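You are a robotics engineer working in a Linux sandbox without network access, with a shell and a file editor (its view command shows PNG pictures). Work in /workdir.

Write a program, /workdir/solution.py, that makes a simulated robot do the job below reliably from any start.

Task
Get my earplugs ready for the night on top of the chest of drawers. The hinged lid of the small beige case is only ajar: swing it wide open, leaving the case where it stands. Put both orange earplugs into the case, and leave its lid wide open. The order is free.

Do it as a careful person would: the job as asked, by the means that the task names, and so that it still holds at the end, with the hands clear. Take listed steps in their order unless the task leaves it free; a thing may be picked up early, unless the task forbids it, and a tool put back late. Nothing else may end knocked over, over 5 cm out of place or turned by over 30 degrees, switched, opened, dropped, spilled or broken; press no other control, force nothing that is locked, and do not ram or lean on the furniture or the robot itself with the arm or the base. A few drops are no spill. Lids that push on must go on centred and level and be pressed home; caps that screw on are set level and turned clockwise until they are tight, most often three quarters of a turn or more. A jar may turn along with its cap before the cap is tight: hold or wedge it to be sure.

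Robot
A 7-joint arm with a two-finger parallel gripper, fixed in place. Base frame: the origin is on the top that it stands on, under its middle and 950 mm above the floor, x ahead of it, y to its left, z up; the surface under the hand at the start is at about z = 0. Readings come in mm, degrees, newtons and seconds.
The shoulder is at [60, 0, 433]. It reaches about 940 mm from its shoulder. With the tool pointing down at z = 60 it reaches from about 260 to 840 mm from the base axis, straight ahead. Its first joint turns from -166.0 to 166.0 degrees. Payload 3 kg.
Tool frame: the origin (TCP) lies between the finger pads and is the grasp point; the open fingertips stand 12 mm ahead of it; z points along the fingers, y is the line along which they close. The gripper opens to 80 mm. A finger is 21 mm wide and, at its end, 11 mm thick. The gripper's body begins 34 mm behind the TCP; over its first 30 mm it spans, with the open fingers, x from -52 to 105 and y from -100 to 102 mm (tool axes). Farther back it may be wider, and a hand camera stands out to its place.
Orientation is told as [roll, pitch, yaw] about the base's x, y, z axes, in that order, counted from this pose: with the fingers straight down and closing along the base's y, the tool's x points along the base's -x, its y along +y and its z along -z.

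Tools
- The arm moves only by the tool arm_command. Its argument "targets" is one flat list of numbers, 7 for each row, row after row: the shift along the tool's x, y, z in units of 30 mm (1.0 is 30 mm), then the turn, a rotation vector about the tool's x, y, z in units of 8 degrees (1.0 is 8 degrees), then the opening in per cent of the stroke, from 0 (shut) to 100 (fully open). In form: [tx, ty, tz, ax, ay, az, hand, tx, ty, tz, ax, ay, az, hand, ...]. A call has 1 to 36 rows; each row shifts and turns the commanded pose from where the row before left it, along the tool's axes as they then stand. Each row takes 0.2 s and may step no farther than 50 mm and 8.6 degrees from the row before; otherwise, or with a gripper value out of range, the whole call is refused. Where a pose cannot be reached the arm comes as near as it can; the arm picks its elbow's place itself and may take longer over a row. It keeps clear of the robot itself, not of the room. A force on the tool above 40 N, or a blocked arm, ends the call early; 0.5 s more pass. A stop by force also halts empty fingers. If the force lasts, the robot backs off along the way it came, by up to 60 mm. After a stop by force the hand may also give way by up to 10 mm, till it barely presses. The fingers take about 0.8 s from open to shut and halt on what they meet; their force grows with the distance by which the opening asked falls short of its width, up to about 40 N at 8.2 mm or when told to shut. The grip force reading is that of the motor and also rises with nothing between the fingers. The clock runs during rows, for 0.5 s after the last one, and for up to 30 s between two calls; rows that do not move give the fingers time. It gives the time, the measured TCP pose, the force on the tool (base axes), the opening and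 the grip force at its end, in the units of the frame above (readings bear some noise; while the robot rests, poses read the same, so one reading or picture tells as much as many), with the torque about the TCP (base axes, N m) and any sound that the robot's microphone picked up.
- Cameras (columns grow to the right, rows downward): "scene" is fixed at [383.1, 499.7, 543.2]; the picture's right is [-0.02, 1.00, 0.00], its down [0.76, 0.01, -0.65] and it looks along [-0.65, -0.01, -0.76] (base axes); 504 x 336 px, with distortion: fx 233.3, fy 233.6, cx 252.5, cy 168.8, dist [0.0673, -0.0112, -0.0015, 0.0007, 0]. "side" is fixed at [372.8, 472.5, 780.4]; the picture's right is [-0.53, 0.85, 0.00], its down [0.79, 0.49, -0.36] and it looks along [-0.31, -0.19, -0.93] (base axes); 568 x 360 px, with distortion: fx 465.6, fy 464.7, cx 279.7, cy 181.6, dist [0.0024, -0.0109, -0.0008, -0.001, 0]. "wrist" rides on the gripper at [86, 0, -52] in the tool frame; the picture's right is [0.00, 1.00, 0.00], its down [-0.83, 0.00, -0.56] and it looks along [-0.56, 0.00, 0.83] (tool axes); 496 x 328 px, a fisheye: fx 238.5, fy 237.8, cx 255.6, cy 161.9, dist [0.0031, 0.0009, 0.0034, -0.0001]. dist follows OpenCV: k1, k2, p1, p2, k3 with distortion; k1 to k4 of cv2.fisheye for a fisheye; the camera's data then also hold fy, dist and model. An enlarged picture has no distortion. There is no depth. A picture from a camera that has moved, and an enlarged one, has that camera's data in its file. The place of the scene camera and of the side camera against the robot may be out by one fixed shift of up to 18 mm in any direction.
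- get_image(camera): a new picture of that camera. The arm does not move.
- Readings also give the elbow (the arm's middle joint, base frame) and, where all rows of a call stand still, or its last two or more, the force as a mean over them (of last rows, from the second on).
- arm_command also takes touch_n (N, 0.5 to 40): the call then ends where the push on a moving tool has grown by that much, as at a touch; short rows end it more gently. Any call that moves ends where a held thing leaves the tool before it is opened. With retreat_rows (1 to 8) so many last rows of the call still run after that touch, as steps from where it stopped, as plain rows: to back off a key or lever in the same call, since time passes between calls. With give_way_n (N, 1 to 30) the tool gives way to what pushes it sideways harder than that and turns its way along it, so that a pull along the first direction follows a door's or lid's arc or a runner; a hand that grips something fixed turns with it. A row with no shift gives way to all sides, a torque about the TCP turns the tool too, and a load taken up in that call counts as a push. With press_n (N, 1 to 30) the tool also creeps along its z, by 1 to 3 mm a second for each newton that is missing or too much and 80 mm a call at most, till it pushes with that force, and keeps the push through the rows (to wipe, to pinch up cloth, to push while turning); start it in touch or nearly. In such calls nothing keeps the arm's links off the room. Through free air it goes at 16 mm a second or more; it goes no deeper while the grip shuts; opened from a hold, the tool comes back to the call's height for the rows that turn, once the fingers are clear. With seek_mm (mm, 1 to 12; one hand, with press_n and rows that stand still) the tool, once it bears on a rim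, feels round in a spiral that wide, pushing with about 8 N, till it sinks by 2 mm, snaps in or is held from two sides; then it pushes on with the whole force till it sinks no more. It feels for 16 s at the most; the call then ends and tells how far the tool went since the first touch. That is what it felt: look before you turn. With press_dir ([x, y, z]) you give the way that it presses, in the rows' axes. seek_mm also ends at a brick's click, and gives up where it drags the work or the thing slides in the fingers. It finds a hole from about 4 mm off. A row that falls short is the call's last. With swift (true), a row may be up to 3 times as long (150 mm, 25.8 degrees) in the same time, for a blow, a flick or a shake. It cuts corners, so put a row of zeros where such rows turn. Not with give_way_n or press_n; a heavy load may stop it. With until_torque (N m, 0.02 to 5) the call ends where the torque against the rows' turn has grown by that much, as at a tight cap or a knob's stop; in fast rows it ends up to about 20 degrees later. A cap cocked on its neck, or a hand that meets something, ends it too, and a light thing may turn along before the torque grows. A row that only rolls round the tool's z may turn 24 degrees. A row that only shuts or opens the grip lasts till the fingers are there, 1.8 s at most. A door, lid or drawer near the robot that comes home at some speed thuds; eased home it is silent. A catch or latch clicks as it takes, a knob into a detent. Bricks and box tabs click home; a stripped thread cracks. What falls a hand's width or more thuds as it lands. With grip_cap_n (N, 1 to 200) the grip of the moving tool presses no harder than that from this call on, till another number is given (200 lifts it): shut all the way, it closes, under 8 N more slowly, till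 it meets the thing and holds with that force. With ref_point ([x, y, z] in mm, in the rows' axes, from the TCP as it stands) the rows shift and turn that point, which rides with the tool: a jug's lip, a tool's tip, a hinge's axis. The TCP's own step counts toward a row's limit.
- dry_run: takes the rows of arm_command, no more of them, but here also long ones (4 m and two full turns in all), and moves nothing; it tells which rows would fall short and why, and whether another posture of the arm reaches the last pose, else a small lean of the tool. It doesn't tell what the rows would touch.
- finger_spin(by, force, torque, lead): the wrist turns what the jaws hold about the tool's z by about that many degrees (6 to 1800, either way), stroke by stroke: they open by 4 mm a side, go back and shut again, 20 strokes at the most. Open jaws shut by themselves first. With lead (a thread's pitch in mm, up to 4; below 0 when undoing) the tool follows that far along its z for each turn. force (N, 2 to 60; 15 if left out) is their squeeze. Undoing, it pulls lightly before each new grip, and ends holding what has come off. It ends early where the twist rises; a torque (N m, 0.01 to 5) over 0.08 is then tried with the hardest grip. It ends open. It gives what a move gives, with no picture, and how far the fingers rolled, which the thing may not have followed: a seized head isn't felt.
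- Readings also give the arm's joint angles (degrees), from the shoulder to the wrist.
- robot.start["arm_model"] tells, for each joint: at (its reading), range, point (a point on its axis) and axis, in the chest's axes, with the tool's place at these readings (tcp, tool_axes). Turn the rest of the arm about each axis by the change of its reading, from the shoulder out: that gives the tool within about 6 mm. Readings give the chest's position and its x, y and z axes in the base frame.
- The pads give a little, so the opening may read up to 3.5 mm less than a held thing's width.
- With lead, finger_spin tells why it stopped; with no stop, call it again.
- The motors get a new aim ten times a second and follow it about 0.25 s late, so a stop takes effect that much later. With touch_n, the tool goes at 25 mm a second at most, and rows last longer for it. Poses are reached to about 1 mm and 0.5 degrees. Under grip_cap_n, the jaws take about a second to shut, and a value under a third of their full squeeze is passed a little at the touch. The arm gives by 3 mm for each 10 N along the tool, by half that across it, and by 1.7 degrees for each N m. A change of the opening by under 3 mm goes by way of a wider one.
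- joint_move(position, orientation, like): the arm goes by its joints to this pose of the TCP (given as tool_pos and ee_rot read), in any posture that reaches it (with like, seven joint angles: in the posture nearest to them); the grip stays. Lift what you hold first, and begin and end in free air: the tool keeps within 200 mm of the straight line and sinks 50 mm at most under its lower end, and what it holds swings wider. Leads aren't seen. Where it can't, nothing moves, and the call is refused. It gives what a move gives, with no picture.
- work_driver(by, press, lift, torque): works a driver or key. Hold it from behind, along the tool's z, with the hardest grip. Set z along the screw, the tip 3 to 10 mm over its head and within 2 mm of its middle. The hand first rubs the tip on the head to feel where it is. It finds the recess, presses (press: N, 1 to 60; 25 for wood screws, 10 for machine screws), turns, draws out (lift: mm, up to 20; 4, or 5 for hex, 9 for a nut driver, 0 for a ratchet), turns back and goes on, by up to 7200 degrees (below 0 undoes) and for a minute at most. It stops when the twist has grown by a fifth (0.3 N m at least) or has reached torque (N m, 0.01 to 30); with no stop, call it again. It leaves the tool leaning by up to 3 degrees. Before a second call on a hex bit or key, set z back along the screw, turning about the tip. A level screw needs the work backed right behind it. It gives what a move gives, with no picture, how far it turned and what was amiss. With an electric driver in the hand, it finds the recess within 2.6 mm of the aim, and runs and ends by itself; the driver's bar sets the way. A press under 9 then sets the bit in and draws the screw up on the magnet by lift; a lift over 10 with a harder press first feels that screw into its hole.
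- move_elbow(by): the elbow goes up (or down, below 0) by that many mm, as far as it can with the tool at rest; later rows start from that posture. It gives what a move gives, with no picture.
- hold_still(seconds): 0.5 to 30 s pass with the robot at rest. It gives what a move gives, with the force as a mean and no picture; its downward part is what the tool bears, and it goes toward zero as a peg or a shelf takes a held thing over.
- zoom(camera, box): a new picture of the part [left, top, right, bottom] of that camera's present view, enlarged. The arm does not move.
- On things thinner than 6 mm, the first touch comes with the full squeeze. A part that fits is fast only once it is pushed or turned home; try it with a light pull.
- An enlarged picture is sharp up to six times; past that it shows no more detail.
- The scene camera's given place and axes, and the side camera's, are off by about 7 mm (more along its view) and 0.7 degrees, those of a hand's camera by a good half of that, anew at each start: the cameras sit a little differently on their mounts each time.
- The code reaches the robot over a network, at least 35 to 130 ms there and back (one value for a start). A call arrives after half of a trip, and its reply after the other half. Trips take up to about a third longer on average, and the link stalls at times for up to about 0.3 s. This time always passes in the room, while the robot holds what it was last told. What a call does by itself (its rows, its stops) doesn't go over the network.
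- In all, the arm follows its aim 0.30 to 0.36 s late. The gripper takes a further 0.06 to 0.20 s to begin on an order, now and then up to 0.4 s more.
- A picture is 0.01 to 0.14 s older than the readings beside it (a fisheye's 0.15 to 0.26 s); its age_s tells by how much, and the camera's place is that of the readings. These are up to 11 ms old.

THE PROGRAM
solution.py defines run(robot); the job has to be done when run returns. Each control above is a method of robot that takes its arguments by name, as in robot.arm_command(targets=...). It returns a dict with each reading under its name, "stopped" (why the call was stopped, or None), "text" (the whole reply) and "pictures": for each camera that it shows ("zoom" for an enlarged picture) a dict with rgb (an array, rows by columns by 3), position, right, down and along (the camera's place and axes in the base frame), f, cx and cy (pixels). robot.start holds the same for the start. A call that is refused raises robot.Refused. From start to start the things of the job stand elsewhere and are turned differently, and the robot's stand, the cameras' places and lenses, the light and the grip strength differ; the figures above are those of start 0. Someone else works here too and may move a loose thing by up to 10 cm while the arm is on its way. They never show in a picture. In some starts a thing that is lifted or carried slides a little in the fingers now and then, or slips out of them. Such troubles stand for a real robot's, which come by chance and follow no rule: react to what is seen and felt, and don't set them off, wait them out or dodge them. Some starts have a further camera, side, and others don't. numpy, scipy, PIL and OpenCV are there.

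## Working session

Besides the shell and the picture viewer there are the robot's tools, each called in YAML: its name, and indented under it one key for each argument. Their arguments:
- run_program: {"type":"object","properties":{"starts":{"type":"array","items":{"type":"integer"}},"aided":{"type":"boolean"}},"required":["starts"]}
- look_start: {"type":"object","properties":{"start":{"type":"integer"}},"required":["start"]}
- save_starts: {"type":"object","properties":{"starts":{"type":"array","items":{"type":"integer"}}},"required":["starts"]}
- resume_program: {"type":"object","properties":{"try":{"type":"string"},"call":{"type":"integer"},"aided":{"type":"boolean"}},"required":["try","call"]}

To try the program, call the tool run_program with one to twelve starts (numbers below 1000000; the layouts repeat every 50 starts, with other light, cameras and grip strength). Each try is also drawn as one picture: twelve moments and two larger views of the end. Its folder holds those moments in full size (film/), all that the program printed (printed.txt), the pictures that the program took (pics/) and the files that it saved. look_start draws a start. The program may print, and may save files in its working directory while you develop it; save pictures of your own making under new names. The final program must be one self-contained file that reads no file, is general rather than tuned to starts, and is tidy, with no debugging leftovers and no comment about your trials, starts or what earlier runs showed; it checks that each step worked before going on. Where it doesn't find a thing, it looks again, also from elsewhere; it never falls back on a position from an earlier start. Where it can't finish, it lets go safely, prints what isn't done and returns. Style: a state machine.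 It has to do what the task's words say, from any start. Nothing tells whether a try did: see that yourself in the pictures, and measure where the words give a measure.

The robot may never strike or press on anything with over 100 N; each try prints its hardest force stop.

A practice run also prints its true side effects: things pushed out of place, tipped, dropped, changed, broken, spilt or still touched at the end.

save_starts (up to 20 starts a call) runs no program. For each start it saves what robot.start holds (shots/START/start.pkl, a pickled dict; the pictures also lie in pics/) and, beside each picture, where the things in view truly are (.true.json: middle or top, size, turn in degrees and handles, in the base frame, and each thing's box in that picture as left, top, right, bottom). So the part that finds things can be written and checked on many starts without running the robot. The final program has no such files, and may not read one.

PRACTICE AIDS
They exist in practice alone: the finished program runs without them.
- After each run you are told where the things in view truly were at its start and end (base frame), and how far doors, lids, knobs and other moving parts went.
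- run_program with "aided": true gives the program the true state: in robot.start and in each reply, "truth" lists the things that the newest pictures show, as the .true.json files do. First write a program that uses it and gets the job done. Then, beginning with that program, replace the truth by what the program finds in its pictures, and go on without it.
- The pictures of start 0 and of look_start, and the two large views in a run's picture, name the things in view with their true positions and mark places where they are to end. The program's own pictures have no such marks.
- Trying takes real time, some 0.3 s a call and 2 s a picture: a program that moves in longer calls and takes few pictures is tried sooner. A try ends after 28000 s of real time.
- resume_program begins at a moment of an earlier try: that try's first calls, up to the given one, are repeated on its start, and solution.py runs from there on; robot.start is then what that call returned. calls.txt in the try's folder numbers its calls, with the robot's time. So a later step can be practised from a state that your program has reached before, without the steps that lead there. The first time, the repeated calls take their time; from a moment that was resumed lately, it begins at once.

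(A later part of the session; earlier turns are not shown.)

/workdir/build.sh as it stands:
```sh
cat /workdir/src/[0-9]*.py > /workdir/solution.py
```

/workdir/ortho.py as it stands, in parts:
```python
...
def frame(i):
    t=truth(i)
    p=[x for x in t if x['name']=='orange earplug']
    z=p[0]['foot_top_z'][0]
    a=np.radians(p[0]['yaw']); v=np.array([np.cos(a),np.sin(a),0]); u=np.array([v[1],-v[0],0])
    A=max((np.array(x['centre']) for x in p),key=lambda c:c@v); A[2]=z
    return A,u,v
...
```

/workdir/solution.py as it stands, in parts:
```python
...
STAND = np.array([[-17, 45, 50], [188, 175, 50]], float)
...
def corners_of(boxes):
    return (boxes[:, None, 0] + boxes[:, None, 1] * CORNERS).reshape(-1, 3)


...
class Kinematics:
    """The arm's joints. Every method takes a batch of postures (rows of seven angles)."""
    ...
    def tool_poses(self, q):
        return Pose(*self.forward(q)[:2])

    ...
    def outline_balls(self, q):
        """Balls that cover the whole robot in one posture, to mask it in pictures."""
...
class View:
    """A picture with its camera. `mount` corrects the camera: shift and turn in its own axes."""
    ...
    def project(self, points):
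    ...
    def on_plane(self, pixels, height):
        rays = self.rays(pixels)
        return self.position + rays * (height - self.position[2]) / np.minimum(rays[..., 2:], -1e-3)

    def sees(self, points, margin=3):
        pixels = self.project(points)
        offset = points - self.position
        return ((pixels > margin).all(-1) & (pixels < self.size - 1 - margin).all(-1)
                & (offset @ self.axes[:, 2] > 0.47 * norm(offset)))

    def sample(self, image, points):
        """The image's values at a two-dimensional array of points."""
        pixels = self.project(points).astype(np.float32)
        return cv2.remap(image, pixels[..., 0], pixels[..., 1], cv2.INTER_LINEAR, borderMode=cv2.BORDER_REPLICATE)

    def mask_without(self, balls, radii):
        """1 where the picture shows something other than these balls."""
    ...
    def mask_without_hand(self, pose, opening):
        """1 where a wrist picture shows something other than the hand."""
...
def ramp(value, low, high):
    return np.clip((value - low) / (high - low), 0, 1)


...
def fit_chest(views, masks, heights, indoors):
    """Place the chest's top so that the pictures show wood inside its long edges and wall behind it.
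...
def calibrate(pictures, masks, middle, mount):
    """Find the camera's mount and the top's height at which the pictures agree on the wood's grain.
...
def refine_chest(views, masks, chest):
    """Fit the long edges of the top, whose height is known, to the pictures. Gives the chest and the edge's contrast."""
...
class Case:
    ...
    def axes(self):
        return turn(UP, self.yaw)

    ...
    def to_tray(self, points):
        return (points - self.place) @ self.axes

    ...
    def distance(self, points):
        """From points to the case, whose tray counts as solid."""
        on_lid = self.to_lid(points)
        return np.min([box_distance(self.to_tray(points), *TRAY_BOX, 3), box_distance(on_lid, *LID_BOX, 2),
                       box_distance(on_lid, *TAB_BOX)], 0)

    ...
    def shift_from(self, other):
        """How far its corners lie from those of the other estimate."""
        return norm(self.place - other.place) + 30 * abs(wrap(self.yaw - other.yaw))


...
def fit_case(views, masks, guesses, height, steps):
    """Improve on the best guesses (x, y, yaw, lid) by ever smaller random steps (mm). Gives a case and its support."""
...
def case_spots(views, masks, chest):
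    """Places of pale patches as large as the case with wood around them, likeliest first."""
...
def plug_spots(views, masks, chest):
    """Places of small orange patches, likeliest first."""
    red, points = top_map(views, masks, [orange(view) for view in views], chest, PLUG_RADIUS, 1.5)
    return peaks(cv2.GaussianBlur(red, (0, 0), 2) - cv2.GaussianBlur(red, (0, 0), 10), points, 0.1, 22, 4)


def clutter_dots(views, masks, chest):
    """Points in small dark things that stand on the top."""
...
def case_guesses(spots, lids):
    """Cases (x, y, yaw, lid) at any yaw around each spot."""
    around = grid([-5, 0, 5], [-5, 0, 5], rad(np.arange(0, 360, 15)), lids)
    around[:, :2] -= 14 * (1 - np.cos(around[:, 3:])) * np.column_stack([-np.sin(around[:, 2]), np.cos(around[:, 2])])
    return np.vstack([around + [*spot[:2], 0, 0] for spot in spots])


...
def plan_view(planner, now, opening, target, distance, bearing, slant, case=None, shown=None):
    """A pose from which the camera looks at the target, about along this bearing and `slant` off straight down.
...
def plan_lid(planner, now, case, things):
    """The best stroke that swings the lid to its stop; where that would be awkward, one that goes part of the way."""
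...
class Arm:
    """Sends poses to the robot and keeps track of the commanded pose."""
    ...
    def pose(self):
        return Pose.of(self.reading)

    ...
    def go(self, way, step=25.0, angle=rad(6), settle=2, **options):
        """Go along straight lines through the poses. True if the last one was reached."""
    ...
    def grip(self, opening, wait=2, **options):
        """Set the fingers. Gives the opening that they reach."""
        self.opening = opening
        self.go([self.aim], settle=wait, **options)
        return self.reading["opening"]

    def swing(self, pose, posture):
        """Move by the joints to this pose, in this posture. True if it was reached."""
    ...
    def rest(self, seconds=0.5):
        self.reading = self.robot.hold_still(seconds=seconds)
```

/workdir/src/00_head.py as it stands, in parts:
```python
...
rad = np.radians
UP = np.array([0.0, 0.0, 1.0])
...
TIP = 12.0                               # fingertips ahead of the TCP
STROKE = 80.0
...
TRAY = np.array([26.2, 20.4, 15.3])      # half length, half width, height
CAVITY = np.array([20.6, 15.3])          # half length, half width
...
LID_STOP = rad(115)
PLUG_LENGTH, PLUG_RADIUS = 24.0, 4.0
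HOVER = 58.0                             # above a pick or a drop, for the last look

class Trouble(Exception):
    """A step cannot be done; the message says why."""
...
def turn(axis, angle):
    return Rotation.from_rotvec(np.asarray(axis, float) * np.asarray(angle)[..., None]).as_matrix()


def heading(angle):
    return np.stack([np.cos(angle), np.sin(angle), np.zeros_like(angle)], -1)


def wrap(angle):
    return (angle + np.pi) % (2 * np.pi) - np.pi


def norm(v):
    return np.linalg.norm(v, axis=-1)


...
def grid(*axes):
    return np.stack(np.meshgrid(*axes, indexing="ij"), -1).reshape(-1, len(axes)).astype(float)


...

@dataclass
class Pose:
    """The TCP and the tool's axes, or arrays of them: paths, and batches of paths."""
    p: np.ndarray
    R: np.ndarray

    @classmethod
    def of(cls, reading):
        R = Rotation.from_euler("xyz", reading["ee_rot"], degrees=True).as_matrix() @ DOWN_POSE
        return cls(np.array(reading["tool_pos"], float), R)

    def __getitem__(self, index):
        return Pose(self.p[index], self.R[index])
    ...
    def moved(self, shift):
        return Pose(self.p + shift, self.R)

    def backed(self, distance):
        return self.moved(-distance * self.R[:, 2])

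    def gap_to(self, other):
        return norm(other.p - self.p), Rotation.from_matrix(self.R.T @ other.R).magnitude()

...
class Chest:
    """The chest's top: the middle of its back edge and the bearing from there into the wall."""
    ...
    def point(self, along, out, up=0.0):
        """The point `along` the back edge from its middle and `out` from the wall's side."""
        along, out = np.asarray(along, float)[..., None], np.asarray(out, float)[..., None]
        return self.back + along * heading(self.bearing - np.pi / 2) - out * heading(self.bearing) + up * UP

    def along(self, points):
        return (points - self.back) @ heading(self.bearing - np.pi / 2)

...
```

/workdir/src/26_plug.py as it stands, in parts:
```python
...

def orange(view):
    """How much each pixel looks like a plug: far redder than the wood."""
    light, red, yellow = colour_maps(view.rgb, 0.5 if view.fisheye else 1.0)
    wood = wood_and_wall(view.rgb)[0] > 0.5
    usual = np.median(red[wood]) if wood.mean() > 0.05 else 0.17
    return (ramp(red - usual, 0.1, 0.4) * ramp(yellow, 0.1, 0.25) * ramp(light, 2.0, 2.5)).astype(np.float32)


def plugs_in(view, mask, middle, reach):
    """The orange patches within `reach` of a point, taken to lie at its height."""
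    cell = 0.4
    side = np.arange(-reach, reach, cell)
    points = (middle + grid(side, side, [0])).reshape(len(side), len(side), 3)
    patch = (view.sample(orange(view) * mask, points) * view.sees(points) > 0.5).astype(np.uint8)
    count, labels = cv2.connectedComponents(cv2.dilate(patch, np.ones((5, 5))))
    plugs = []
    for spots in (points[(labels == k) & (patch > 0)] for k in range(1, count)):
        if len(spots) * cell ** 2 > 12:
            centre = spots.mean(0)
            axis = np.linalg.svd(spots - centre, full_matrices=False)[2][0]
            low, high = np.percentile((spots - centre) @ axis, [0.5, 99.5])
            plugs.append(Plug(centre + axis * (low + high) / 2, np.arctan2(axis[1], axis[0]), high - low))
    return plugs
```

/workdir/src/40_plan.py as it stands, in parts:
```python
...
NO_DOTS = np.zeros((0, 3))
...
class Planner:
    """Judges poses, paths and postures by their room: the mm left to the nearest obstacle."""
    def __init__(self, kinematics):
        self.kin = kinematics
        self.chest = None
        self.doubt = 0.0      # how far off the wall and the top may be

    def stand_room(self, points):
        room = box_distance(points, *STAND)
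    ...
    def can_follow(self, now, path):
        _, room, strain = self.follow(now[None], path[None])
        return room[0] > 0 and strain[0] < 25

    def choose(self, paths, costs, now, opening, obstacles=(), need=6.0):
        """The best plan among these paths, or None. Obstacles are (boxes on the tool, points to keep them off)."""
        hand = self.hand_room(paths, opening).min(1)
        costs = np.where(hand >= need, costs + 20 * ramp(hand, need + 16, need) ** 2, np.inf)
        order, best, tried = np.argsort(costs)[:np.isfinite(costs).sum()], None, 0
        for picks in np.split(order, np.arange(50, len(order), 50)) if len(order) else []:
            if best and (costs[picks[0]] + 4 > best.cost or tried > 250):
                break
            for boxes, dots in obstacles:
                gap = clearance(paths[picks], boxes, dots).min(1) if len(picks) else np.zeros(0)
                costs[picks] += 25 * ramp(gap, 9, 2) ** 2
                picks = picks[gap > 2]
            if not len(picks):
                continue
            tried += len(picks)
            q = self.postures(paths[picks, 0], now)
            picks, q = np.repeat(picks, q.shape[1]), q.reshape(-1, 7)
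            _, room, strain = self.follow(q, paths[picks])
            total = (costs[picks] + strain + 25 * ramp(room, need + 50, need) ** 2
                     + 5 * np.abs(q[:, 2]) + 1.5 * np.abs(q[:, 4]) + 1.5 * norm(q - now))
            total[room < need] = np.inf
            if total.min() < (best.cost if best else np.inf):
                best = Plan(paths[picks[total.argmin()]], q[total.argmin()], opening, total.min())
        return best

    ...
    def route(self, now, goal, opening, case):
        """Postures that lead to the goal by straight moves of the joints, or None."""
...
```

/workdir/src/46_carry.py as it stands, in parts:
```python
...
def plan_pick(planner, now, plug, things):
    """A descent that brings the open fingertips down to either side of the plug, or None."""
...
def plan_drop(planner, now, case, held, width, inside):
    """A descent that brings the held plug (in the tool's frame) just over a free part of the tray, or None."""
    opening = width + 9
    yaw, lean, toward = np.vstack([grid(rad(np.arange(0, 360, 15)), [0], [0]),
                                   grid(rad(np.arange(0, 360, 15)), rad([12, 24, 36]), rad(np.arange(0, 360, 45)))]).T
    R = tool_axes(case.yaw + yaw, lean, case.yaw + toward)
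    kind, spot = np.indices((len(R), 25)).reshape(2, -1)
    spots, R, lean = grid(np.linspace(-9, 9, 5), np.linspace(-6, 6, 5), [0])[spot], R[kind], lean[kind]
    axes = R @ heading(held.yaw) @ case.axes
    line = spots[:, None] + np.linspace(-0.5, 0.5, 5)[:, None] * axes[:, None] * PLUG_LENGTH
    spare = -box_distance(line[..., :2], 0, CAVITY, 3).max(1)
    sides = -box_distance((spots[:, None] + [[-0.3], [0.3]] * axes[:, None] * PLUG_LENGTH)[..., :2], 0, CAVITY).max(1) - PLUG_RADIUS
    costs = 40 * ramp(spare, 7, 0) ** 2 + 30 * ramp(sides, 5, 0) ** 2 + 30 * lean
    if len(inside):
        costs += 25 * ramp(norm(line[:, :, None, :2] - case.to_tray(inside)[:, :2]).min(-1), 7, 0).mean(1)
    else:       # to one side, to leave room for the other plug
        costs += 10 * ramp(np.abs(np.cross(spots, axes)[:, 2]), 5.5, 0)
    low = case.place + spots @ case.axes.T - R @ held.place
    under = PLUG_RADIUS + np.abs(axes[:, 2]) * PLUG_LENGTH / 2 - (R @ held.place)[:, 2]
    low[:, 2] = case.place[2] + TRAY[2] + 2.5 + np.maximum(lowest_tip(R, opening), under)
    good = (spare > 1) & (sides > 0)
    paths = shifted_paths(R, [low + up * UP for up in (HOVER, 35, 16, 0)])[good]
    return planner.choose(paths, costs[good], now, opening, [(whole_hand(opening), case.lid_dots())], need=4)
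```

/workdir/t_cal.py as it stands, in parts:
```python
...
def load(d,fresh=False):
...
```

```bash
cd /workdir && python3 - <<'EOF'
p='/workdir/src/46_carry.py'; s=open(p).read()
s=s.replace("""        costs += 25 * ramp(norm(line""","""        costs += 45 * ramp(norm(line""")
s=s.replace("""    else:       # to one side, to leave room for the other plug
        costs += 10 * ramp(np.abs(np.cross(spots, axes)[:, 2]), 5.5, 0)
""","""    else:       # to one side, leaving the other plug a place that the lid does not hinder
        costs += 10 * ramp(np.abs(np.cross(spots, axes)[:, 2]), 7, 0) + 8 * ramp(spots[:, 1], 0, -6)
""")
open(p,'w').write(s)

p='/workdir/src/26_plug.py'; s=open(p).read()
old=s[s.index('@dataclass'):s.index('def orange')]
new='''@dataclass
class Plug:
    place: np.ndarray     # its middle
    yaw: float            # of its axis
    length: float         # of the orange patch that shows it
    area: float           # likewise

    def dots(self):
        return self.place + grid(np.linspace(-0.5, 0.5, 5) * self.length, [-3, 3], [3]) @ turn(UP, self.yaw).T


'''
s=s.replace(old,new)
old=s[s.index('def plugs_in'):]
new='''def orange_spots(view, mask, frame, reach):
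    """A grid of points on the frame's x-y plane, in that frame, and whether each shows as orange."""
    side = np.arange(-reach, reach, SPOT)
    local = grid(side, side, [0]).reshape(len(side), len(side), 3)
    points = frame.p + local @ frame.R.T
    return local, view.sample(orange(view) * mask, points) * view.sees(points) > 0.5


def patches(points, shown):
    """The orange patches on such a grid, as plugs."""
    count, labels = cv2.connectedComponents(cv2.dilate(shown.astype(np.uint8), np.ones((5, 5))))
    plugs = []
    for spots in (points[(labels == k) & shown] for k in range(1, count)):
        if len(spots) * SPOT ** 2 > 25:
            centre = spots.mean(0)
            axis = np.linalg.svd(spots - centre, full_matrices=False)[2][0]
            low, high = np.percentile((spots - centre) @ axis, [0.5, 99.5])
            plugs.append(Plug(centre + axis * (low + high) / 2, np.arctan2(axis[1], axis[0]), high - low, len(spots) * SPOT ** 2))
    return plugs


def plugs_around(view, mask, middle, reach):
    """The plugs within `reach` of a point, taken to lie at its height; the nearest first."""
    local, shown = orange_spots(view, mask, Pose(middle, np.eye(3)), reach)
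    return sorted(patches(middle + local, shown), key=lambda plug: norm(plug.place - middle))


def plug_in_hand(view, pose, width):
    """The plug between the fingers, in the tool's frame, or None."""
    level = (TIP - PLUG_RADIUS + 0.5) * UP
    local, shown = orange_spots(view, 1, Pose(pose.p + pose.R @ level, pose.R), 32)
    found = [plug for plug in patches(local + level, shown) if abs(plug.place[0]) < 20 and abs(plug.place[1]) < width / 2 + 2]
    return max(found, key=lambda plug: plug.area, default=None)


def in_tray(view, mask, case):
    """Points on the plugs that lie in the case's tray."""
    middle = case.place + 7 * UP
    local, shown = orange_spots(view, mask, Pose(middle, case.axes), 30)
    points = middle + local[shown] @ case.axes.T
    at_rim = case.to_tray(view.on_plane(view.project(points), case.place[2] + TRAY[2]))
    return points[(np.abs(local[shown][:, :2]) < CAVITY + 1).all(1) & (np.abs(at_rim[:, :2]) < CAVITY + 3).all(1)]


'''
s=s.replace(old,new); open(p,'w').write(s)
p='/workdir/src/00_head.py'; s=open(p).read()
s=s.replace("HOVER = 58.0 ","SPOT = 0.4                               # spacing of the grids on which plugs are measured\nHOVER = 58.0 ")
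open(p,'w').write(s)

p='/workdir/src/40_plan.py'; s=open(p).read()
s=s.replace("""        self.doubt = 0.0      # how far off the wall and the top may be
""","""        self.doubt = 0.0      # how far off the wall and the top may be
        self.barred = []      # postures that the arm failed to reach
""")
s=s.replace("""                     + 5 * np.abs(q[:, 2]) + 1.5 * np.abs(q[:, 4]) + 1.5 * norm(q - now))
""","""                     + 5 * np.abs(q[:, 2]) + 1.5 * np.abs(q[:, 4]) + 1.5 * norm(q - now)
                     + sum(60 * ramp(norm(q - barred), 1, 0) for barred in self.barred))
""")
open(p,'w').write(s)
EOF
cat > src/60_sight.py <<'EOF'
# ---------------------------------------------------------------- looking

class Sight:
    """Takes pictures with the wrist camera. Each comes as a view and the mask of what is not the hand."""

    def __init__(self, robot, arm):
        self.robot, self.arm = robot, arm
        self.mount = np.zeros(6)

    def start_views(self, kinematics):
        views = {camera: View(picture) for camera, picture in self.robot.start["pictures"].items()}
        masks = [view.mask_without_hand(self.arm.pose, STROKE) if camera == "wrist"
                 else view.mask_without(*kinematics.outline_balls(self.arm.joints)) for camera, view in views.items()]
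        return list(views.values()), masks

    def shot(self, picture):
        view = View(picture, self.mount)
        return view, view.mask_without_hand(self.arm.pose, self.arm.reading["opening"])

    def wide(self):
        self.arm.rest()
        return self.shot(self.robot.get_image(camera="wrist")["pictures"]["wrist"])

    def close(self, target, radius):
        """An enlarged picture of what lies within `radius` of the target."""
        self.arm.rest()
        camera, first, now = View(self.robot.start["pictures"]["wrist"], self.mount), Pose.of(self.robot.start), self.arm.pose
        target = first.p + first.R @ now.R.T @ (target - now.p)       # as it would lie before the first picture
        half = int(np.clip(camera.focal[0] * radius / norm(target - camera.position), 42, camera.size[1] / 2 - 1))
        middle = np.clip(camera.project(target), half, camera.size - half).astype(int)
        box = [*(middle - half).tolist(), *(middle + half).tolist()]
        return self.shot(self.robot.zoom(camera="wrist", box=box)["pictures"]["zoom"])


def find_case(views, masks, chest):
    """The case in several wide views, or None."""
    for spot in case_spots(views, masks, chest):
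        seen = [k for k, view in enumerate(views) if view.sees(spot) and view.sample(masks[k], spot[None, None])[0, 0] > 0.9]
        seen = sorted(seen, key=lambda k: norm(views[k].position - spot))[:3]
        if seen:
            case, support = fit_case([views[k] for k in seen], [masks[k] for k in seen],
                                     case_guesses([spot], rad([25, 65, 110])), chest.height, (3, 1.5, 0.8))
            if support > 0.1:
                return case
    return None


def refit_case(shots, case, lids):
    """The case in close views, near where it was thought to be and with its lid near one of these angles, or None."""
    steps = np.arange(-10, 11, 5)
    guesses = grid(steps, steps, rad(np.arange(-30, 31, 15)), lids) + [*case.place[:2], case.yaw, 0]
    found, support = fit_case(*zip(*shots), guesses, case.place[2], (3, 2, 1.2, 0.7, 0.4, 0.2))
    return found if support > 0.1 else None


EOF
cat > src/70_job.py <<'EOF'
# ---------------------------------------------------------------- the job

class Job:
    """The state machine. Each state is a method that checks what it did and returns the next state."""

    STATIONS = ((400, 0, 10), (360, -50, 20), (330, 60, 34), (330, 130, 15))      # distance, bearing, slant
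    ALLOWED = {"survey": 4, "search": 8, "inspect": 30, "open_lid": 7, "choose_plug": 16, "pick": 12, "drop": 14}
    WIDE_OPEN = rad(104)

    def __init__(self, robot):
        self.arm = Arm(robot)
        self.sight = Sight(robot, self.arm)
        self.planner = Planner(Kinematics(robot.start))
        self.visits = dict.fromkeys(self.ALLOWED, 0)
        self.shots = []             # wide views of the top that have not been searched yet
        self.case = None
        self.case_shot = None
        self.inside = NO_DOTS       # points on the plugs in the tray
        self.count = 0              # of those plugs
        self.spots = []             # where loose plugs were seen
        self.clutter = NO_DOTS
        self.plug = None            # the loose plug to take next
        self.held = None            # the plug in the hand, in the tool's frame
        self.way_down = None        # by which it was picked

    def run(self):
        state = self.find_chest
        try:
            while state:
                name = state.__name__
                if name in self.visits:
                    self.visits[name] += 1
                    if self.visits[name] > self.ALLOWED[name]:
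                        raise Trouble(f"the step '{name}' keeps failing")
                state = state()
            print("Done: both earplugs lie in the case and its lid is wide open.")
        except (Trouble, self.arm.robot.Refused) as trouble:
            self.give_up(trouble)

    # ------------------------------------------------------------ helpers

    @property
    def chest(self):
        return self.planner.chest

    @property
    def lid_open(self):
        return self.case is not None and self.case.lid > self.WIDE_OPEN

    def free_side(self):
        """+1 or -1: the way along the wall from the robot to the free part of the top."""
        return -np.sign(self.chest.along(self.planner.kin.points[0]))

    def middle(self, out=235):
        """The middle of the part of the top that the arm reaches."""
        return self.chest.point(self.chest.along(self.planner.kin.points[0]) + 440 * self.free_side(), out)

    def things(self, but=None):
        """Points on the clutter and on the loose plugs, except for a plug at `but`."""
        spots = [spot for spot in self.spots if but is None or norm(spot - but) > 12]
        return np.vstack([self.clutter, *(spot + grid([-8, 0, 8], [-8, 0, 8], [3]) for spot in spots)])

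    def travel(self, plan):
        """Bring the hand to the start of the plan. True if it is there and can go on along the plan."""
        if plan is None:
            return False
        arm, planner = self.arm, self.planner
        for goal in planner.route(arm.joints, plan.posture, arm.opening, self.case) or []:
            start = arm.joints
            pieces = int(np.ceil(np.abs(goal - start).max() / rad(70) + 1e-6))
            postures = np.linspace(start, goal, pieces + 1)[1:]
            if not all(arm.swing(planner.kin.tool_poses(q[None])[0], q) for q in postures):
                break
        else:
            if arm.aim.gap_to(plan.path[0])[0] < 3 and planner.can_follow(arm.joints, plan.path):
                return True
        planner.barred.append(plan.posture)
        return False

    def visit(self, target, distance, bearing, slant, shown=None):
        """Point the camera at the target; the case is kept from hiding the points `shown`."""
        return any(self.travel(plan_view(self.planner, self.arm.joints, self.arm.opening, target, distance, bearing, slant,
                                         self.case, target[None] if shown is None else shown)) for _ in range(3))

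    def tour(self, twist):
        """Wide views of the top from several sides."""
        side = self.free_side()
        return [self.sight.wide() for distance, bearing, slant in self.STATIONS
                if self.visit(self.middle(), distance, self.chest.bearing + side * rad(bearing + twist - 90), rad(slant))]

    def back_out(self, plan):
        """After a stop on a plan, go back the way the hand came to the plan's start."""
        passed = norm(plan.path.p - self.arm.pose.p).argmin()
        self.arm.go([plan.path[k] for k in range(max(passed - 1, 0), -1, -1)], step=10)

    # ------------------------------------------------------------ states

    def find_chest(self):
        """Place the top and the wall roughly from the first pictures, so that the arm may move."""
        views, masks = self.sight.start_views(self.planner.kin)
        hand = self.arm.pose.p
        indoors = np.vstack([corners_of(STAND[None]), hand, views[0].position])
        self.planner.chest, _ = fit_chest(views, masks, np.arange(max(-30, hand[2] - 400), hand[2] - 120, 25), indoors)
        if self.chest is None:
            raise Trouble("the chest of drawers is not in sight")
        self.planner.doubt = 60
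        return self.survey

    def survey(self):
        """Measure the top's height, the wall's place and the camera's mount from several views."""
        self.shots += self.tour(25 * (self.visits["survey"] - 1))
        pictures, masks = [view.picture for view, _ in self.shots[-6:]], [mask for _, mask in self.shots[-6:]]
        if len(pictures) < 3:
            return self.survey
        mount, height, agreeing = calibrate(pictures, masks, self.middle(), np.zeros(6))
        views = [View(picture, mount) for picture in pictures]
        chest, contrast = refine_chest(views, masks, Chest(np.array([*self.middle(0)[:2], height]), self.chest.bearing))
        if agreeing < 300 or contrast < 0.2:
            return self.survey
        self.planner.chest, self.planner.doubt = replace(chest, back=chest.point(chest.along(self.chest.back), 0)), 0
        self.sight.mount, self.shots = mount, list(zip(views, masks))
        return self.search

    def search(self):
        """Find the case, the loose plugs and the clutter in wide views, each time from other sides."""
        shots, self.shots = self.shots or self.tour(37 * self.visits["search"]), []
        if len(shots) < 2:
            return self.search
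        views, masks = zip(*shots)
        case = find_case(views, masks, self.chest)
        if case is None:
            return self.search
        self.case = case
        self.spots = [spot for spot in plug_spots(views, masks, self.chest) if case.distance(spot) > 0]
        clutter = clutter_dots(views, masks, self.chest)
        self.clutter = clutter[case.distance(clutter) > 25]
        return self.inspect

    def inspect(self):
        """Look closely at the case, its lid and what is in it, and decide what is left to do."""
        case, side = self.case, (-1) ** self.visits["inspect"]
        shown = case.place + grid([-15, 0, 15], [-18, -8, 4], [8]) @ case.axes.T
        slant = rad(28 if case.lid < rad(70) else 12)
        if not self.visit(case.place + 15 * UP, 190, case.yaw + rad(90 + 35 * side), slant, shown):
            return self.inspect
        self.case_shot = self.sight.close(case.place + 20 * UP, 68)
        found = refit_case([self.case_shot], case, rad(np.arange(10, 116, 15)))
        if found is None:
            return self.search
        self.case, self.inside = found, in_tray(*self.case_shot, found)
        self.count = int(np.digitize(len(self.inside) * SPOT ** 2, [40, 200]))
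        if not self.lid_open:
            return self.open_lid
        return self.withdraw if self.count == 2 else self.choose_plug

    def open_lid(self):
        """Slip a fingertip under the lid and swing it to its stop."""
        arm, case = self.arm, self.case
        plan = plan_lid(self.planner, arm.joints, case, self.things())
        if not self.travel(plan):
            return self.inspect
        arm.grip(plan.opening)
        shot = self.sight.close(case.place + 15 * UP, 55)
        found = refit_case([shot], case, [case.lid])
        if found is None or found.shift_from(case) > 7:
            return self.inspect
        self.case = refit_case([self.case_shot, shot], case, [case.lid]) or case
        twist = turn(UP, self.case.yaw - case.yaw)
        plan.path = Pose(self.case.place + (plan.path.p - case.place) @ twist.T, twist @ plan.path.R)
        way = [plan.path[k] for k in range(len(plan.path))]
        if not (arm.go(way[:2], step=5, touch_n=5) and arm.go(way[2:3], step=4, touch_n=4)):
            self.back_out(plan)
            return self.inspect
        if arm.go(way[3:-2], step=3, touch_n=5):
            arm.go(way[-2:], step=8)
        else:
            self.back_out(plan)
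        self.case.lid = LID_STOP
        return self.inspect

    def choose_plug(self):
        """Look closely at the next orange spot, to see whether it is a plug and how it lies."""
        if not self.spots:
            return self.search
        spot = self.spots.pop(0)
        offset = spot - self.planner.kin.points[0]
        if not self.visit(spot, 190, np.arctan2(offset[1], offset[0]) + np.pi, rad(12)):
            return self.choose_plug
        shot = self.sight.close(spot, 55)
        loose = [plug for plug in plugs_around(*shot, spot, 45) if plug.length > 12 and self.case.distance(plug.place) > 0]
        if not loose:
            return self.choose_plug
        self.plug = loose[0]
        return self.pick

    def pick(self):
        """Lower the fingertips to the top on either side of the plug, pinch it gently and lift it."""
        arm, plug = self.arm, self.plug
        plan = plan_pick(self.planner, arm.joints, plug, np.vstack([self.things(but=plug.place), self.case.dots()]))
        if not self.travel(plan):
            self.spots.append(plug.place)
            return self.choose_plug
        arm.grip(plan.opening)
        found = plugs_around(*self.sight.close(plug.place, 45), plug.place, 40)
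        if not found or norm(found[0].place - plug.place) > 5 or abs(np.sin(found[0].yaw - plug.yaw)) > 0.2:
            self.spots[:0] = [near.place for near in found[:1]]
            return self.choose_plug
        plan.path = plan.path.moved(found[0].place - plug.place)
        low = plan.path[-1]
        if not arm.go([plan.path[0], low.moved(4 * UP)], step=5, touch_n=4):
            self.back_out(plan)
            self.spots.insert(0, plug.place)
            return self.choose_plug
        arm.go([low.moved(-4 * UP)], step=0.7, touch_n=2.5)
        arm.go([Pose(np.array([*low.p[:2], arm.pose.p[2] + 0.8]), low.R)])
        arm.grip(0, wait=6, grip_cap_n=10)
        self.way_down = [plan.path[0], arm.aim.moved(1.5 * UP)]
        arm.go([plan.path[0]], step=10)
        return self.check_hold

    def check_hold(self):
        """See how the plug lies between the fingers. If it is not there, look for it again."""
        self.held = self.look_at_hand()[1]
        if self.held:
            return self.drop
        self.arm.grip(26)
        self.spots.insert(0, self.plug.place)
        return self.inspect

    def look_at_hand(self, also=None):
        """A close view of the fingertips and of the point `also`, and the plug that the fingers hold or None."""
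        tips = self.arm.pose.backed(4 - TIP).p
        shot = self.sight.close(tips, 30) if also is None else self.sight.close(0.65 * tips + 0.35 * also, 62)
        width = self.arm.reading["opening"]
        return shot, plug_in_hand(shot[0], self.arm.pose, width) if width > 1.2 else None

    def drop(self):
        """Carry the plug to just over the tray and let it go."""
        arm, case = self.arm, self.case
        plan = plan_drop(self.planner, arm.joints, case, self.held, arm.reading["opening"], self.inside)
        if not self.travel(plan):
            return self.check_hold
        shot, held = self.look_at_hand(also=case.place)
        if held is None:
            return self.check_hold
        found = refit_case([shot], case, [case.lid])
        if found is None or found.shift_from(case) > 6:
            return self.inspect
        slide, self.held = plan.path.R[0] @ (held.place - self.held.place), held
        if norm(slide) > 4:
            return self.drop
        plan.path = plan.path.moved((found.place - case.place - slide) * [1, 1, 0])
        if not arm.go([plan.path[0], plan.path[-1]], step=5, touch_n=3):
            self.back_out(plan)
            return self.check_hold
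        arm.grip(plan.opening, wait=4)
        self.held = None
        arm.go([plan.path[0]], step=10)
        return self.inspect

    def withdraw(self):
        """Take the hand well away from the case."""
        self.visit(self.middle(), 400, self.chest.bearing - self.free_side() * np.pi / 2, rad(10))
        return None

    def give_up(self, trouble):
        """Put down what the hand holds, clear the hand and say what is not done."""
        left = [] if self.lid_open else ["the lid is not wide open"]
        if self.count < 2:
            left.append(f"only {self.count} of the 2 earplugs were seen in the case")
        print(f"Stopped because {trouble}. Not done: {'; '.join(left) or 'the last check'}.")


def run(robot):
    Job(robot).run()
EOF
cat > dev.py <<'EOF'


# ================= dev logging
import pickle, time as _t, traceback
np.set_printoptions(precision=1, suppress=True, linewidth=200)
_L = []; _S = []; _TR = {}
def _log(*a):
    _L.append(' '.join(str(x) for x in a))
def _wrapf(name, fmt):
    f = globals()[name]
    def g(*a, **k):
        t = _t.process_time(); r = f(*a, **k)
        _log('   ', name, fmt(r, a), '(%.1fs)' % (_t.process_time() - t)); return r
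    globals()[name] = g
def _true_case():
    c, l = _TR.get('beige earplug case'), _TR.get('earplug case lid')
    if c and l: return Case(np.array([*c[0]['centre'][:2], c[0]['foot_top_z'][0]]), rad(c[0]['yaw']), rad(l[0]['now']))
def _cs(c):
    if c is None: return None
    T = _true_case()
    s = f'{c.place} yaw {np.degrees(c.yaw):.1f} lid {np.degrees(c.lid):.1f}'
    return s + (f' ERR {T.to_tray(c.place)} {np.degrees(wrap(c.yaw-T.yaw)):.1f} {np.degrees(c.lid-T.lid):.1f}' if T else '')
def _ps(p): return p and f'[{p.place} yaw {np.degrees(p.yaw):.0f} len {p.length:.1f} area {p.area:.0f}]'
def _pl(p, a=None):
    if p is None: return None
    return f'cost {p.cost:.0f} op {p.opening:.0f} lean {np.degrees(np.arccos(np.clip(-p.path.R[0][2,2],-1,1))):.0f} at {p.path.p[-1]} q {np.degrees(p.posture).round()}'
_wrapf('fit_case', lambda r, a: f'{len(a[0])}v {_cs(r[0])} sup {r[1]:.2f}')
_wrapf('calibrate', lambda r, a: f'{r[0][:3]} {np.degrees(r[0][3:])} z {r[1]:.1f} n {r[2]}')
_wrapf('refine_chest', lambda r, a: f'{r[0].back} {np.degrees(r[0].bearing):.1f} con {r[1]:.2f}')
_wrapf('fit_chest', lambda r, a: f'{r[0].back} {np.degrees(r[0].bearing):.1f} score {r[1]:.2f}')
_wrapf('plug_spots', lambda r, a: np.array(r).round().tolist())
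_wrapf('plugs_around', lambda r, a: ' '.join(_ps(p) for p in r) + ' T ' + str([(t['centre'], t['yaw']) for t in _TR.get('orange earplug', [])]))
def _held_true(pose): return [((np.array(t['centre']) - pose.p) @ pose.R).round(1).tolist() for t in _TR.get('orange earplug', []) if norm(np.array(t['centre']) - pose.p) < 30]
_wrapf('plug_in_hand', lambda r, a: f'{_ps(r)} w {a[2]} T {_held_true(a[1])}')
_wrapf('in_tray', lambda r, a: f'area {len(r)*SPOT**2:.0f} T ' + str([(a[2].to_tray(np.array(t['centre'])).round().tolist(), t['tilt']) for t in _TR.get('orange earplug', [])]))
for _n in ('plan_lid', 'plan_pick', 'plan_view'): _wrapf(_n, _pl)
_wrapf('plan_drop', lambda r, a: f'{_pl(r)} spot {r and a[2].to_tray(r.path.p[-1] + r.path.R[-1] @ a[3].place)} axis {r and r.path.R[-1] @ heading(a[3].yaw) @ a[2].axes}')
class _Robot:
    def __init__(s, r): s.r = r; s.start = r.start; s.Refused = r.Refused; s.n = 0; s.truth(r.start)
    def truth(s, o):
        if o.get('pictures') and o.get('truth'):
            new = {}
            for t in o['truth']:
                if t not in new.get(t['name'], []): new.setdefault(t['name'], []).append(t)
            _TR.update(new)
    def __getattr__(s, name):
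        def f(**k):
            s.n += 1
            try: o = getattr(s.r, name)(**k)
            except s.Refused as e:
                _log('    REFUSED', s.n, name, str(e)[:200]); raise
            s.truth(o)
            if o.get('stopped'): _log('    STOP', s.n, name, o['stopped'], o.get('tool_pos'), o.get('force'))
            if name in ('zoom', 'get_image'): _log('    pic', s.n); _S.append([s.n, None])
            if 'sound' in o and o['sound']: _log('    SOUND', o['sound'])
            return o
        return f
def _wrapm(cls, name, fmt):
    f = getattr(cls, name)
    def g(self, *a, **k):
        r = f(self, *a, **k); fmt(self, r, a); return r
    g.__name__ = name; setattr(cls, name, g)
def _shot(self, r, a): _S[-1][1:] = [r[0].picture, {k: v for k, v in self.arm.reading.items() if k != 'pictures'}, self.mount.copy(), dict(_TR)]
_wrapm(Sight, 'shot', _shot)
_wrapm(Job, 'travel', lambda s, r, a: r or _log('    TRAVEL FAILED', np.degrees(s.arm.joints).round()))
_wrapm(Arm, 'grip', lambda s, r, a: _log('    grip', a[0], '->', r, s.reading['finger_force'], s.pose.p, s.reading['force']))
_SEQ = []
for _n in [n for n in ('find_chest survey search inspect open_lid choose_plug pick check_hold drop withdraw nudge put_back').split() if hasattr(Job, n)]:
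    def _mk(f, n):
        def g(self):
            _log(n, 'call', self.arm.robot.n, 't', self.arm.reading['time_s']); _SEQ.append(n); return f(self)
        g.__name__ = n; return g
    setattr(Job, _n, _mk(getattr(Job, _n), _n))
def run(robot):
    job = Job(_Robot(robot))
    try: job.run()
    except Exception: print(traceback.format_exc()[-900:])
    print(' '.join({'find_chest': 'F', 'survey': 'V', 'search': 'S', 'inspect': 'i', 'open_lid': 'L', 'choose_plug': 'c', 'pick': 'P', 'check_hold': 'h', 'drop': 'D', 'withdraw': 'W'}.get(n, n) for n in _SEQ))
    open('log.txt', 'w').write('\n'.join(_L) + '\n')
    pickle.dump({'shots': _S, 'chest': job.chest and (job.chest.back, job.chest.bearing)}, open('shots.pkl', 'wb'))
EOF
cat > devbuild.sh <<'EOF'
sh /workdir/build.sh; cat /workdir/dev.py >> /workdir/solution.py
EOF
sh devbuild.sh; python3 -c "
import solution,pickle
s=pickle.load(open('shots/0/start.pkl','rb')); print(list(s['pictures']), list(s))"
```

```text
['scene', 'wrist', 'side'] ['stopped', 'text', 'time_s', 'tool_pos', 'ee_rot', 'force', 'moment', 'opening', 'finger_force', 'joint angles', 'elbow', 'chest position', 'chest axes', 'pictures', 'arm_model']
```

run_program:
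  starts: [0]
  aided: true

```text
start 0: the program ran to its end; ended at 274 s after 115 calls; force stops 0; side effects: earplug case was pushed out of place; picture: runs/014_start0/film.png
truly, at the start (base frame, mm): earplug case lid middle [185.0, 397.0, 28.0], turned to 29.6 degrees (shut 0.0, open 115.0); orange earplug middle [198.0, 481.0, 4.0], turned 135.0 degrees; beige earplug case middle [187.0, 393.0, 8.0], turned 19.0 degrees; orange earplug middle [311.0, 453.0, 4.0], turned 135.0 degrees; face cloth middle [2.0, 113.0, 3.0]
truly, at the end (base frame, mm): earplug case lid middle [141.0, 443.0, 33.0], turned to 112.6 degrees (shut 0.0, open 115.0); orange earplug middle [172.0, 426.0, 9.0], turned -152.0 degrees; beige earplug case middle [171.0, 430.0, 8.0], turned 67.0 degrees; orange earplug middle [178.0, 440.0, 9.0], turned -123.0 degrees; black usb charger middle [474.0, 389.0, 13.0], turned -135.0 degrees
truly, parts that move: earplug case lid turns from 0 (shut) to 115 (open) degrees: 29.6 at the start, 29.6 to 112.6 on the way, 112.6 at the end
Done: both earplugs lie in the case and its lid is wide open.
F V S i L i L i L i c P h D i c P h D D i W
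```

```bash
cd /workdir && cat runs/014_start0/log.txt | cut -c1-230
```

```text
find_chest call 0 t 0.0
    fit_chest [ 59.4 551.5  -5. ] 135.0 score 3.03 (6.3s)
survey call 0 t 0.0
    plan_view cost 6 op 80 lean 19 at [233.6 393.4 304.2] q [ 61.   0.   3. 136.   7.  62.  15.] (0.2s)
    pic 4
    plan_view cost 6 op 80 lean 19 at [232.6 423.6 265.6] q [ 56.   4.   7. 140.  24.  46.  50.] (0.2s)
    pic 7
    plan_view cost 4 op 80 lean 1 at [287.8 322.2 214.8] q [ 54.   1.   1. 158.   2.  21. -52.] (0.2s)
    pic 11
    plan_view cost 3 op 80 lean 19 at [282.2 419.2 236.6] q [ 59.   7.   4. 144. -42.  28. -75.] (0.2s)
    pic 14
    calibrate [-1.3 -7.9  0.3] [-0.1 -0.2  0.8] z -1.3 n 1396 (4.7s)
    refine_chest [102.9 579.5  -1.3] 134.6 con 0.62 (2.7s)
search call 14 t 24.8
    fit_case 3v [187.4 392.1  -1.3] yaw 18.0 lid 29.5 ERR [ 0.1 -1.  -1.3] -1.0 -0.1 sup 0.63 (1.4s)
    plug_spots [[309.0, 450.0, 3.0], [197.0, 478.0, 3.0]] (0.5s)
inspect call 14 t 24.8
    plan_view cost 11 op 80 lean 1 at [186.6 370.  118.8] q [ 70.  20.   1. 155.   1.   4. -18.] (0.2s)
    pic 17
    fit_case 1v [187.  393.2  -1.3] yaw 18.8 lid 29.4 ERR [ 0.   0.2 -1.3] -0.2 -0.2 sup 0.74 (0.7s)
    in_tray area 0 T [([39.0, 80.0, 5.0], 90), ([137.0, 17.0, 5.0], 90)] (0.0s)
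open_lid call 17 t 38.4
    plan_lid cost 14 op 20 lean 45 at [222.  409.5  94.3] q [ 55.  31.  -5. 142.  96.  46.  25.] (3.1s)
    grip 20 -> 20.2 0.1 [247.  354.7  82.6] [0.8, 0.3, 0.2]
    pic 23
    fit_case 1v [187.7 393.3  -1.3] yaw 17.6 lid 29.0 ERR [ 0.7  0.1 -1.3] -1.4 -0.6 sup 0.69 (0.7s)
    fit_case 2v [187.6 393.4  -1.3] yaw 18.7 lid 28.9 ERR [ 0.6  0.2 -1.3] -0.3 -0.7 sup 0.65 (1.2s)
inspect call 27 t 69.3
    plan_view cost 10 op 20 lean 9 at [165.3 409.7 132.4] q [ 79.  20.  -3. 147. -24.  18. -45.] (0.2s)
    pic 32
    fit_case 1v [183.6 413.7  -1.3] yaw 44.4 lid 67.9 ERR [ 0.9 -1.3 -1.3] 0.4 0.4 sup 0.99 (0.8s)
    in_tray area 0 T [([57.0, 38.0, 5.0], 90), ([118.0, -61.0, 5.0], 90)] (0.0s)
open_lid call 32 t 78.2
    plan_lid cost 4 op 20 lean 52 at [201.4 425.9  96.7] q [ 58.  41.  -4. 117.  43.  69.  16.] (9.6s)
    grip 20 -> 20.2 0.0 [233.3 415.2  98.2] [0.4, 0.3, -0.4]
    pic 36
    fit_case 1v [183.3 414.6  -1.3] yaw 44.4 lid 66.9 ERR [ 1.3 -0.5 -1.3] 0.4 -0.6 sup 0.63 (0.7s)
    fit_case 2v [183.5 414.3  -1.3] yaw 44.3 lid 67.4 ERR [ 1.3 -0.9 -1.3] 0.3 -0.1 sup 0.60 (1.2s)
inspect call 40 t 108.5
    plan_view cost 8 op 20 lean 9 at [179.  441.5 132.4] q [ 74.  24.   1. 138.  -9.  27. -16.] (0.2s)
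    pic 43
    fit_case 1v [172.7 428.7  -1.3] yaw 67.3 lid 77.8 ERR [-0.1 -0.8 -1.3] -0.7 0.2 sup 1.23 (0.7s)
    in_tray area 0 T [([58.0, -3.0, 5.0], 90), ([76.0, -118.0, 5.0], 90)] (0.0s)
open_lid call 43 t 112.1
    plan_lid cost 3 op 20 lean 0 at [155.5 435.9 113.2] q [ 74.  22.  -0. 146.  -0.  12. -83.] (10.3s)
    grip 20 -> 20.2 0.0 [178.4 426.2 128.1] [0.6, -0.3, 0.0]
    pic 47
    fit_case 1v [173.2 428.8  -1.3] yaw 67.8 lid 78.2 ERR [ 0.3 -1.1 -1.3] -0.2 0.6 sup 1.13 (0.7s)
    fit_case 2v [172.8 428.6  -1.3] yaw 67.3 lid 77.9 ERR [-0.1 -0.9 -1.3] -0.7 0.3 sup 1.09 (1.2s)
inspect call 51 t 143.2
    plan_view cost 8 op 20 lean 19 at [158.  425.4 120. ] q [ 76.  24.  -2. 142. -74.  17. -46.] (0.2s)
    pic 55
    fit_case 1v [172.2 430.1  -1.3] yaw 67.3 lid 112.6 ERR [ 0.6 -1.1 -1.3] 0.3 0.1 sup 1.11 (0.8s)
    in_tray area 0 T [([57.0, -4.0, 5.0], 90), ([75.0, -119.0, 5.0], 90)] (0.0s)
choose_plug call 55 t 148.2
    plan_view cost 6 op 20 lean 19 at [301.8 436.8 109. ] q [  61.   33.   -0.  143.   -0.  -15. -180.] (0.2s)
    pic 59
    plugs_around [[312.4 452.5   2.7] yaw 45 len 23.8 area 122] T [([198.0, 481.0, 4.0], 135.0), ([311.0, 453.0, 4.0], 135.0)] (0.0s)
pick call 59 t 155.6
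    plan_pick cost 1 op 26 lean 0 at [312.4 452.5  10.7] q [  61.   38.    0.  128.   -0.   13. -164.] (0.3s)
    grip 26 -> 26.1 0.1 [312.3 452.9  68.4] [0.3, -0.5, -0.1]
    pic 63
    plugs_around [[312.  452.1   2.7] yaw 45 len 25.5 area 144] T [([198.0, 481.0, 4.0], 135.0), ([311.0, 453.0, 4.0], 135.0)] (0.0s)
    STOP 65 arm_command stopped in row 7: the force on the tool changed by as much as was asked; the commanded pose now lies on the row's line, as far along as the tool got [311.8, 452.1, 11.9] [-0.4, -0.5, -0.4]
    grip 0 -> 7.6 6.7 [312.2 451.5  13. ] [-0.8, -0.3, -1.4]
check_hold call 68 t 173.4
    pic 70
    plug_in_hand [[9.2 1.  8.5] yaw -0 len 14.4 area 47] w 7.6 T [[0.2, -0.0, 9.0]] (0.0s)
drop call 70 t 174.6
    plan_drop cost 9 op 17 lean 0 at [173.5 413.9  29. ] q [  50.   31.   15.  142.  -48.   11. -197.] spot [-9.   0.  21.8] axis [0.5 0.9 0. ] (1.3s)
    pic 74
    plug_in_hand [[6.9 1.3 8.5] yaw -2 len 15.1 area 41] w 7.6 T [[-0.5, 0.2, 8.6]] (0.0s)
    fit_case 1v [172.2 431.1  -1.3] yaw 66.8 lid 111.9 ERR [ 1.4 -0.7 -1.3] -0.2 -0.6 sup 0.48 (0.6s)
    grip 16.6 -> 16.6 0.1 [170.9 416.   28.9] [-0.6, -0.2, 0.0]
inspect call 77 t 191.5
    plan_view cost 14 op 17 lean 9 at [174.1 427.2 121. ] q [ 74.  24.   0. 141. -19.  22. -30.] (0.3s)
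    pic 82
    fit_case 1v [171.6 429.5  -1.3] yaw 66.4 lid 114.1 ERR [-0.2 -0.8 -1.3] -0.6 1.6 sup 1.09 (0.7s)
    in_tray area 130 T [([58.0, -4.0, 5.0], 90), ([12.0, -2.0, 10.0], 90)] (0.0s)
choose_plug call 82 t 201.7
    plan_view cost 6 op 17 lean 19 at [192.7 463.8 109. ] q [  74.   32.   -0.  146.   -0.  -17. -180.] (0.2s)
    pic 87
    plugs_around [[199.3 480.8   2.7] yaw 44 len 23.7 area 120] [[178.2 438.3   2.7] yaw -27 len 23.0 area 114] T [([198.0, 481.0, 4.0], 135.0), ([178.0, 440.0, 9.0], -123.0)] (0.0s)
pick call 87 t 210.4
    plan_pick cost 1 op 26 lean 0 at [199.3 480.8  10.7] q [  74.   37.    0.  132.   -0.   11. -151.] (0.3s)
    grip 26 -> 25.6 0.0 [199.9 481.   68.7] [-0.6, 0.7, 0.4]
    pic 92
    plugs_around [[198.7 480.2   2.7] yaw 45 len 25.5 area 145] T [([198.0, 481.0, 4.0], 135.0), ([178.0, 440.0, 9.0], -123.0)] (0.0s)
    STOP 94 arm_command stopped in row 8: the force on the tool changed by as much as was asked; the commanded pose now lies on the row's line, as far along as the tool got [199.0, 480.8, 12.0] [0.2, -1.1, 0.2]
    grip 0 -> 7.6 8.9 [198.9 479.7  12.9] [-0.3, -0.7, 1.2]
check_hold call 97 t 231.9
    pic 99
    plug_in_hand [[9.  1.3 8.5] yaw -1 len 14.0 area 46] w 7.6 T [[-0.1, -0.2, 8.5]] (0.0s)
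drop call 99 t 233.0
    plan_drop cost 5 op 17 lean 0 at [171.9 416.6  29. ] q [  59.   30.    9.  144.  -35.    8. -190.] spot [-4.5 -0.  21.8] axis [0.7 0.7 0. ] (6.0s)
    pic 102
    plug_in_hand [[4.9 1.3 8.5] yaw -0 len 19.8 area 51] w 7.6 T [[-0.1, -0.1, 8.4]] (0.0s)
    fit_case 1v [172.4 430.2  -1.3] yaw 67.5 lid 112.4 ERR [ 0.7 -1.3 -1.3] 0.5 -0.1 sup 0.77 (0.6s)
drop call 102 t 242.2
    plan_drop cost 8 op 17 lean 0 at [171.7 420.7  29. ] q [  51.   32.   16.  141.  -47.   11. -196.] spot [-4.5 -0.  21.8] axis [0.5 0.9 0. ] (5.4s)
    pic 105
    plug_in_hand [[5.1 0.7 8.5] yaw -2 len 19.5 area 44] w 7.6 T [[0.2, 0.3, 8.5]] (0.0s)
    fit_case 1v [171.  430.7  -1.3] yaw 67.3 lid 110.5 ERR [ 0.7  0.3 -1.3] 0.3 -2.0 sup 0.59 (0.6s)
    grip 16.6 -> 16.4 0.0 [171.9 422.1  28.7] [0.2, 0.5, 1.1]
inspect call 108 t 259.9
    plan_view cost 10 op 17 lean 19 at [156.7 426.5 120. ] q [ 76.  24.  -1. 142. -73.  17. -46.] (0.2s)
    pic 113
    fit_case 1v [172.2 429.8  -1.3] yaw 67.2 lid 112.6 ERR [ 0.3 -1.2 -1.3] 0.2 0.0 sup 1.13 (0.7s)
    in_tray area 263 T [([-4.0, -1.0, 10.0], 90), ([12.0, -1.0, 10.0], 90)] (0.0s)
withdraw call 113 t 269.5
    plan_view cost 7 op 17 lean 19 at [241.9 386.5 307.9] q [ 60.  -0.   2. 136.   7.  62.  14.] (0.2s)
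```

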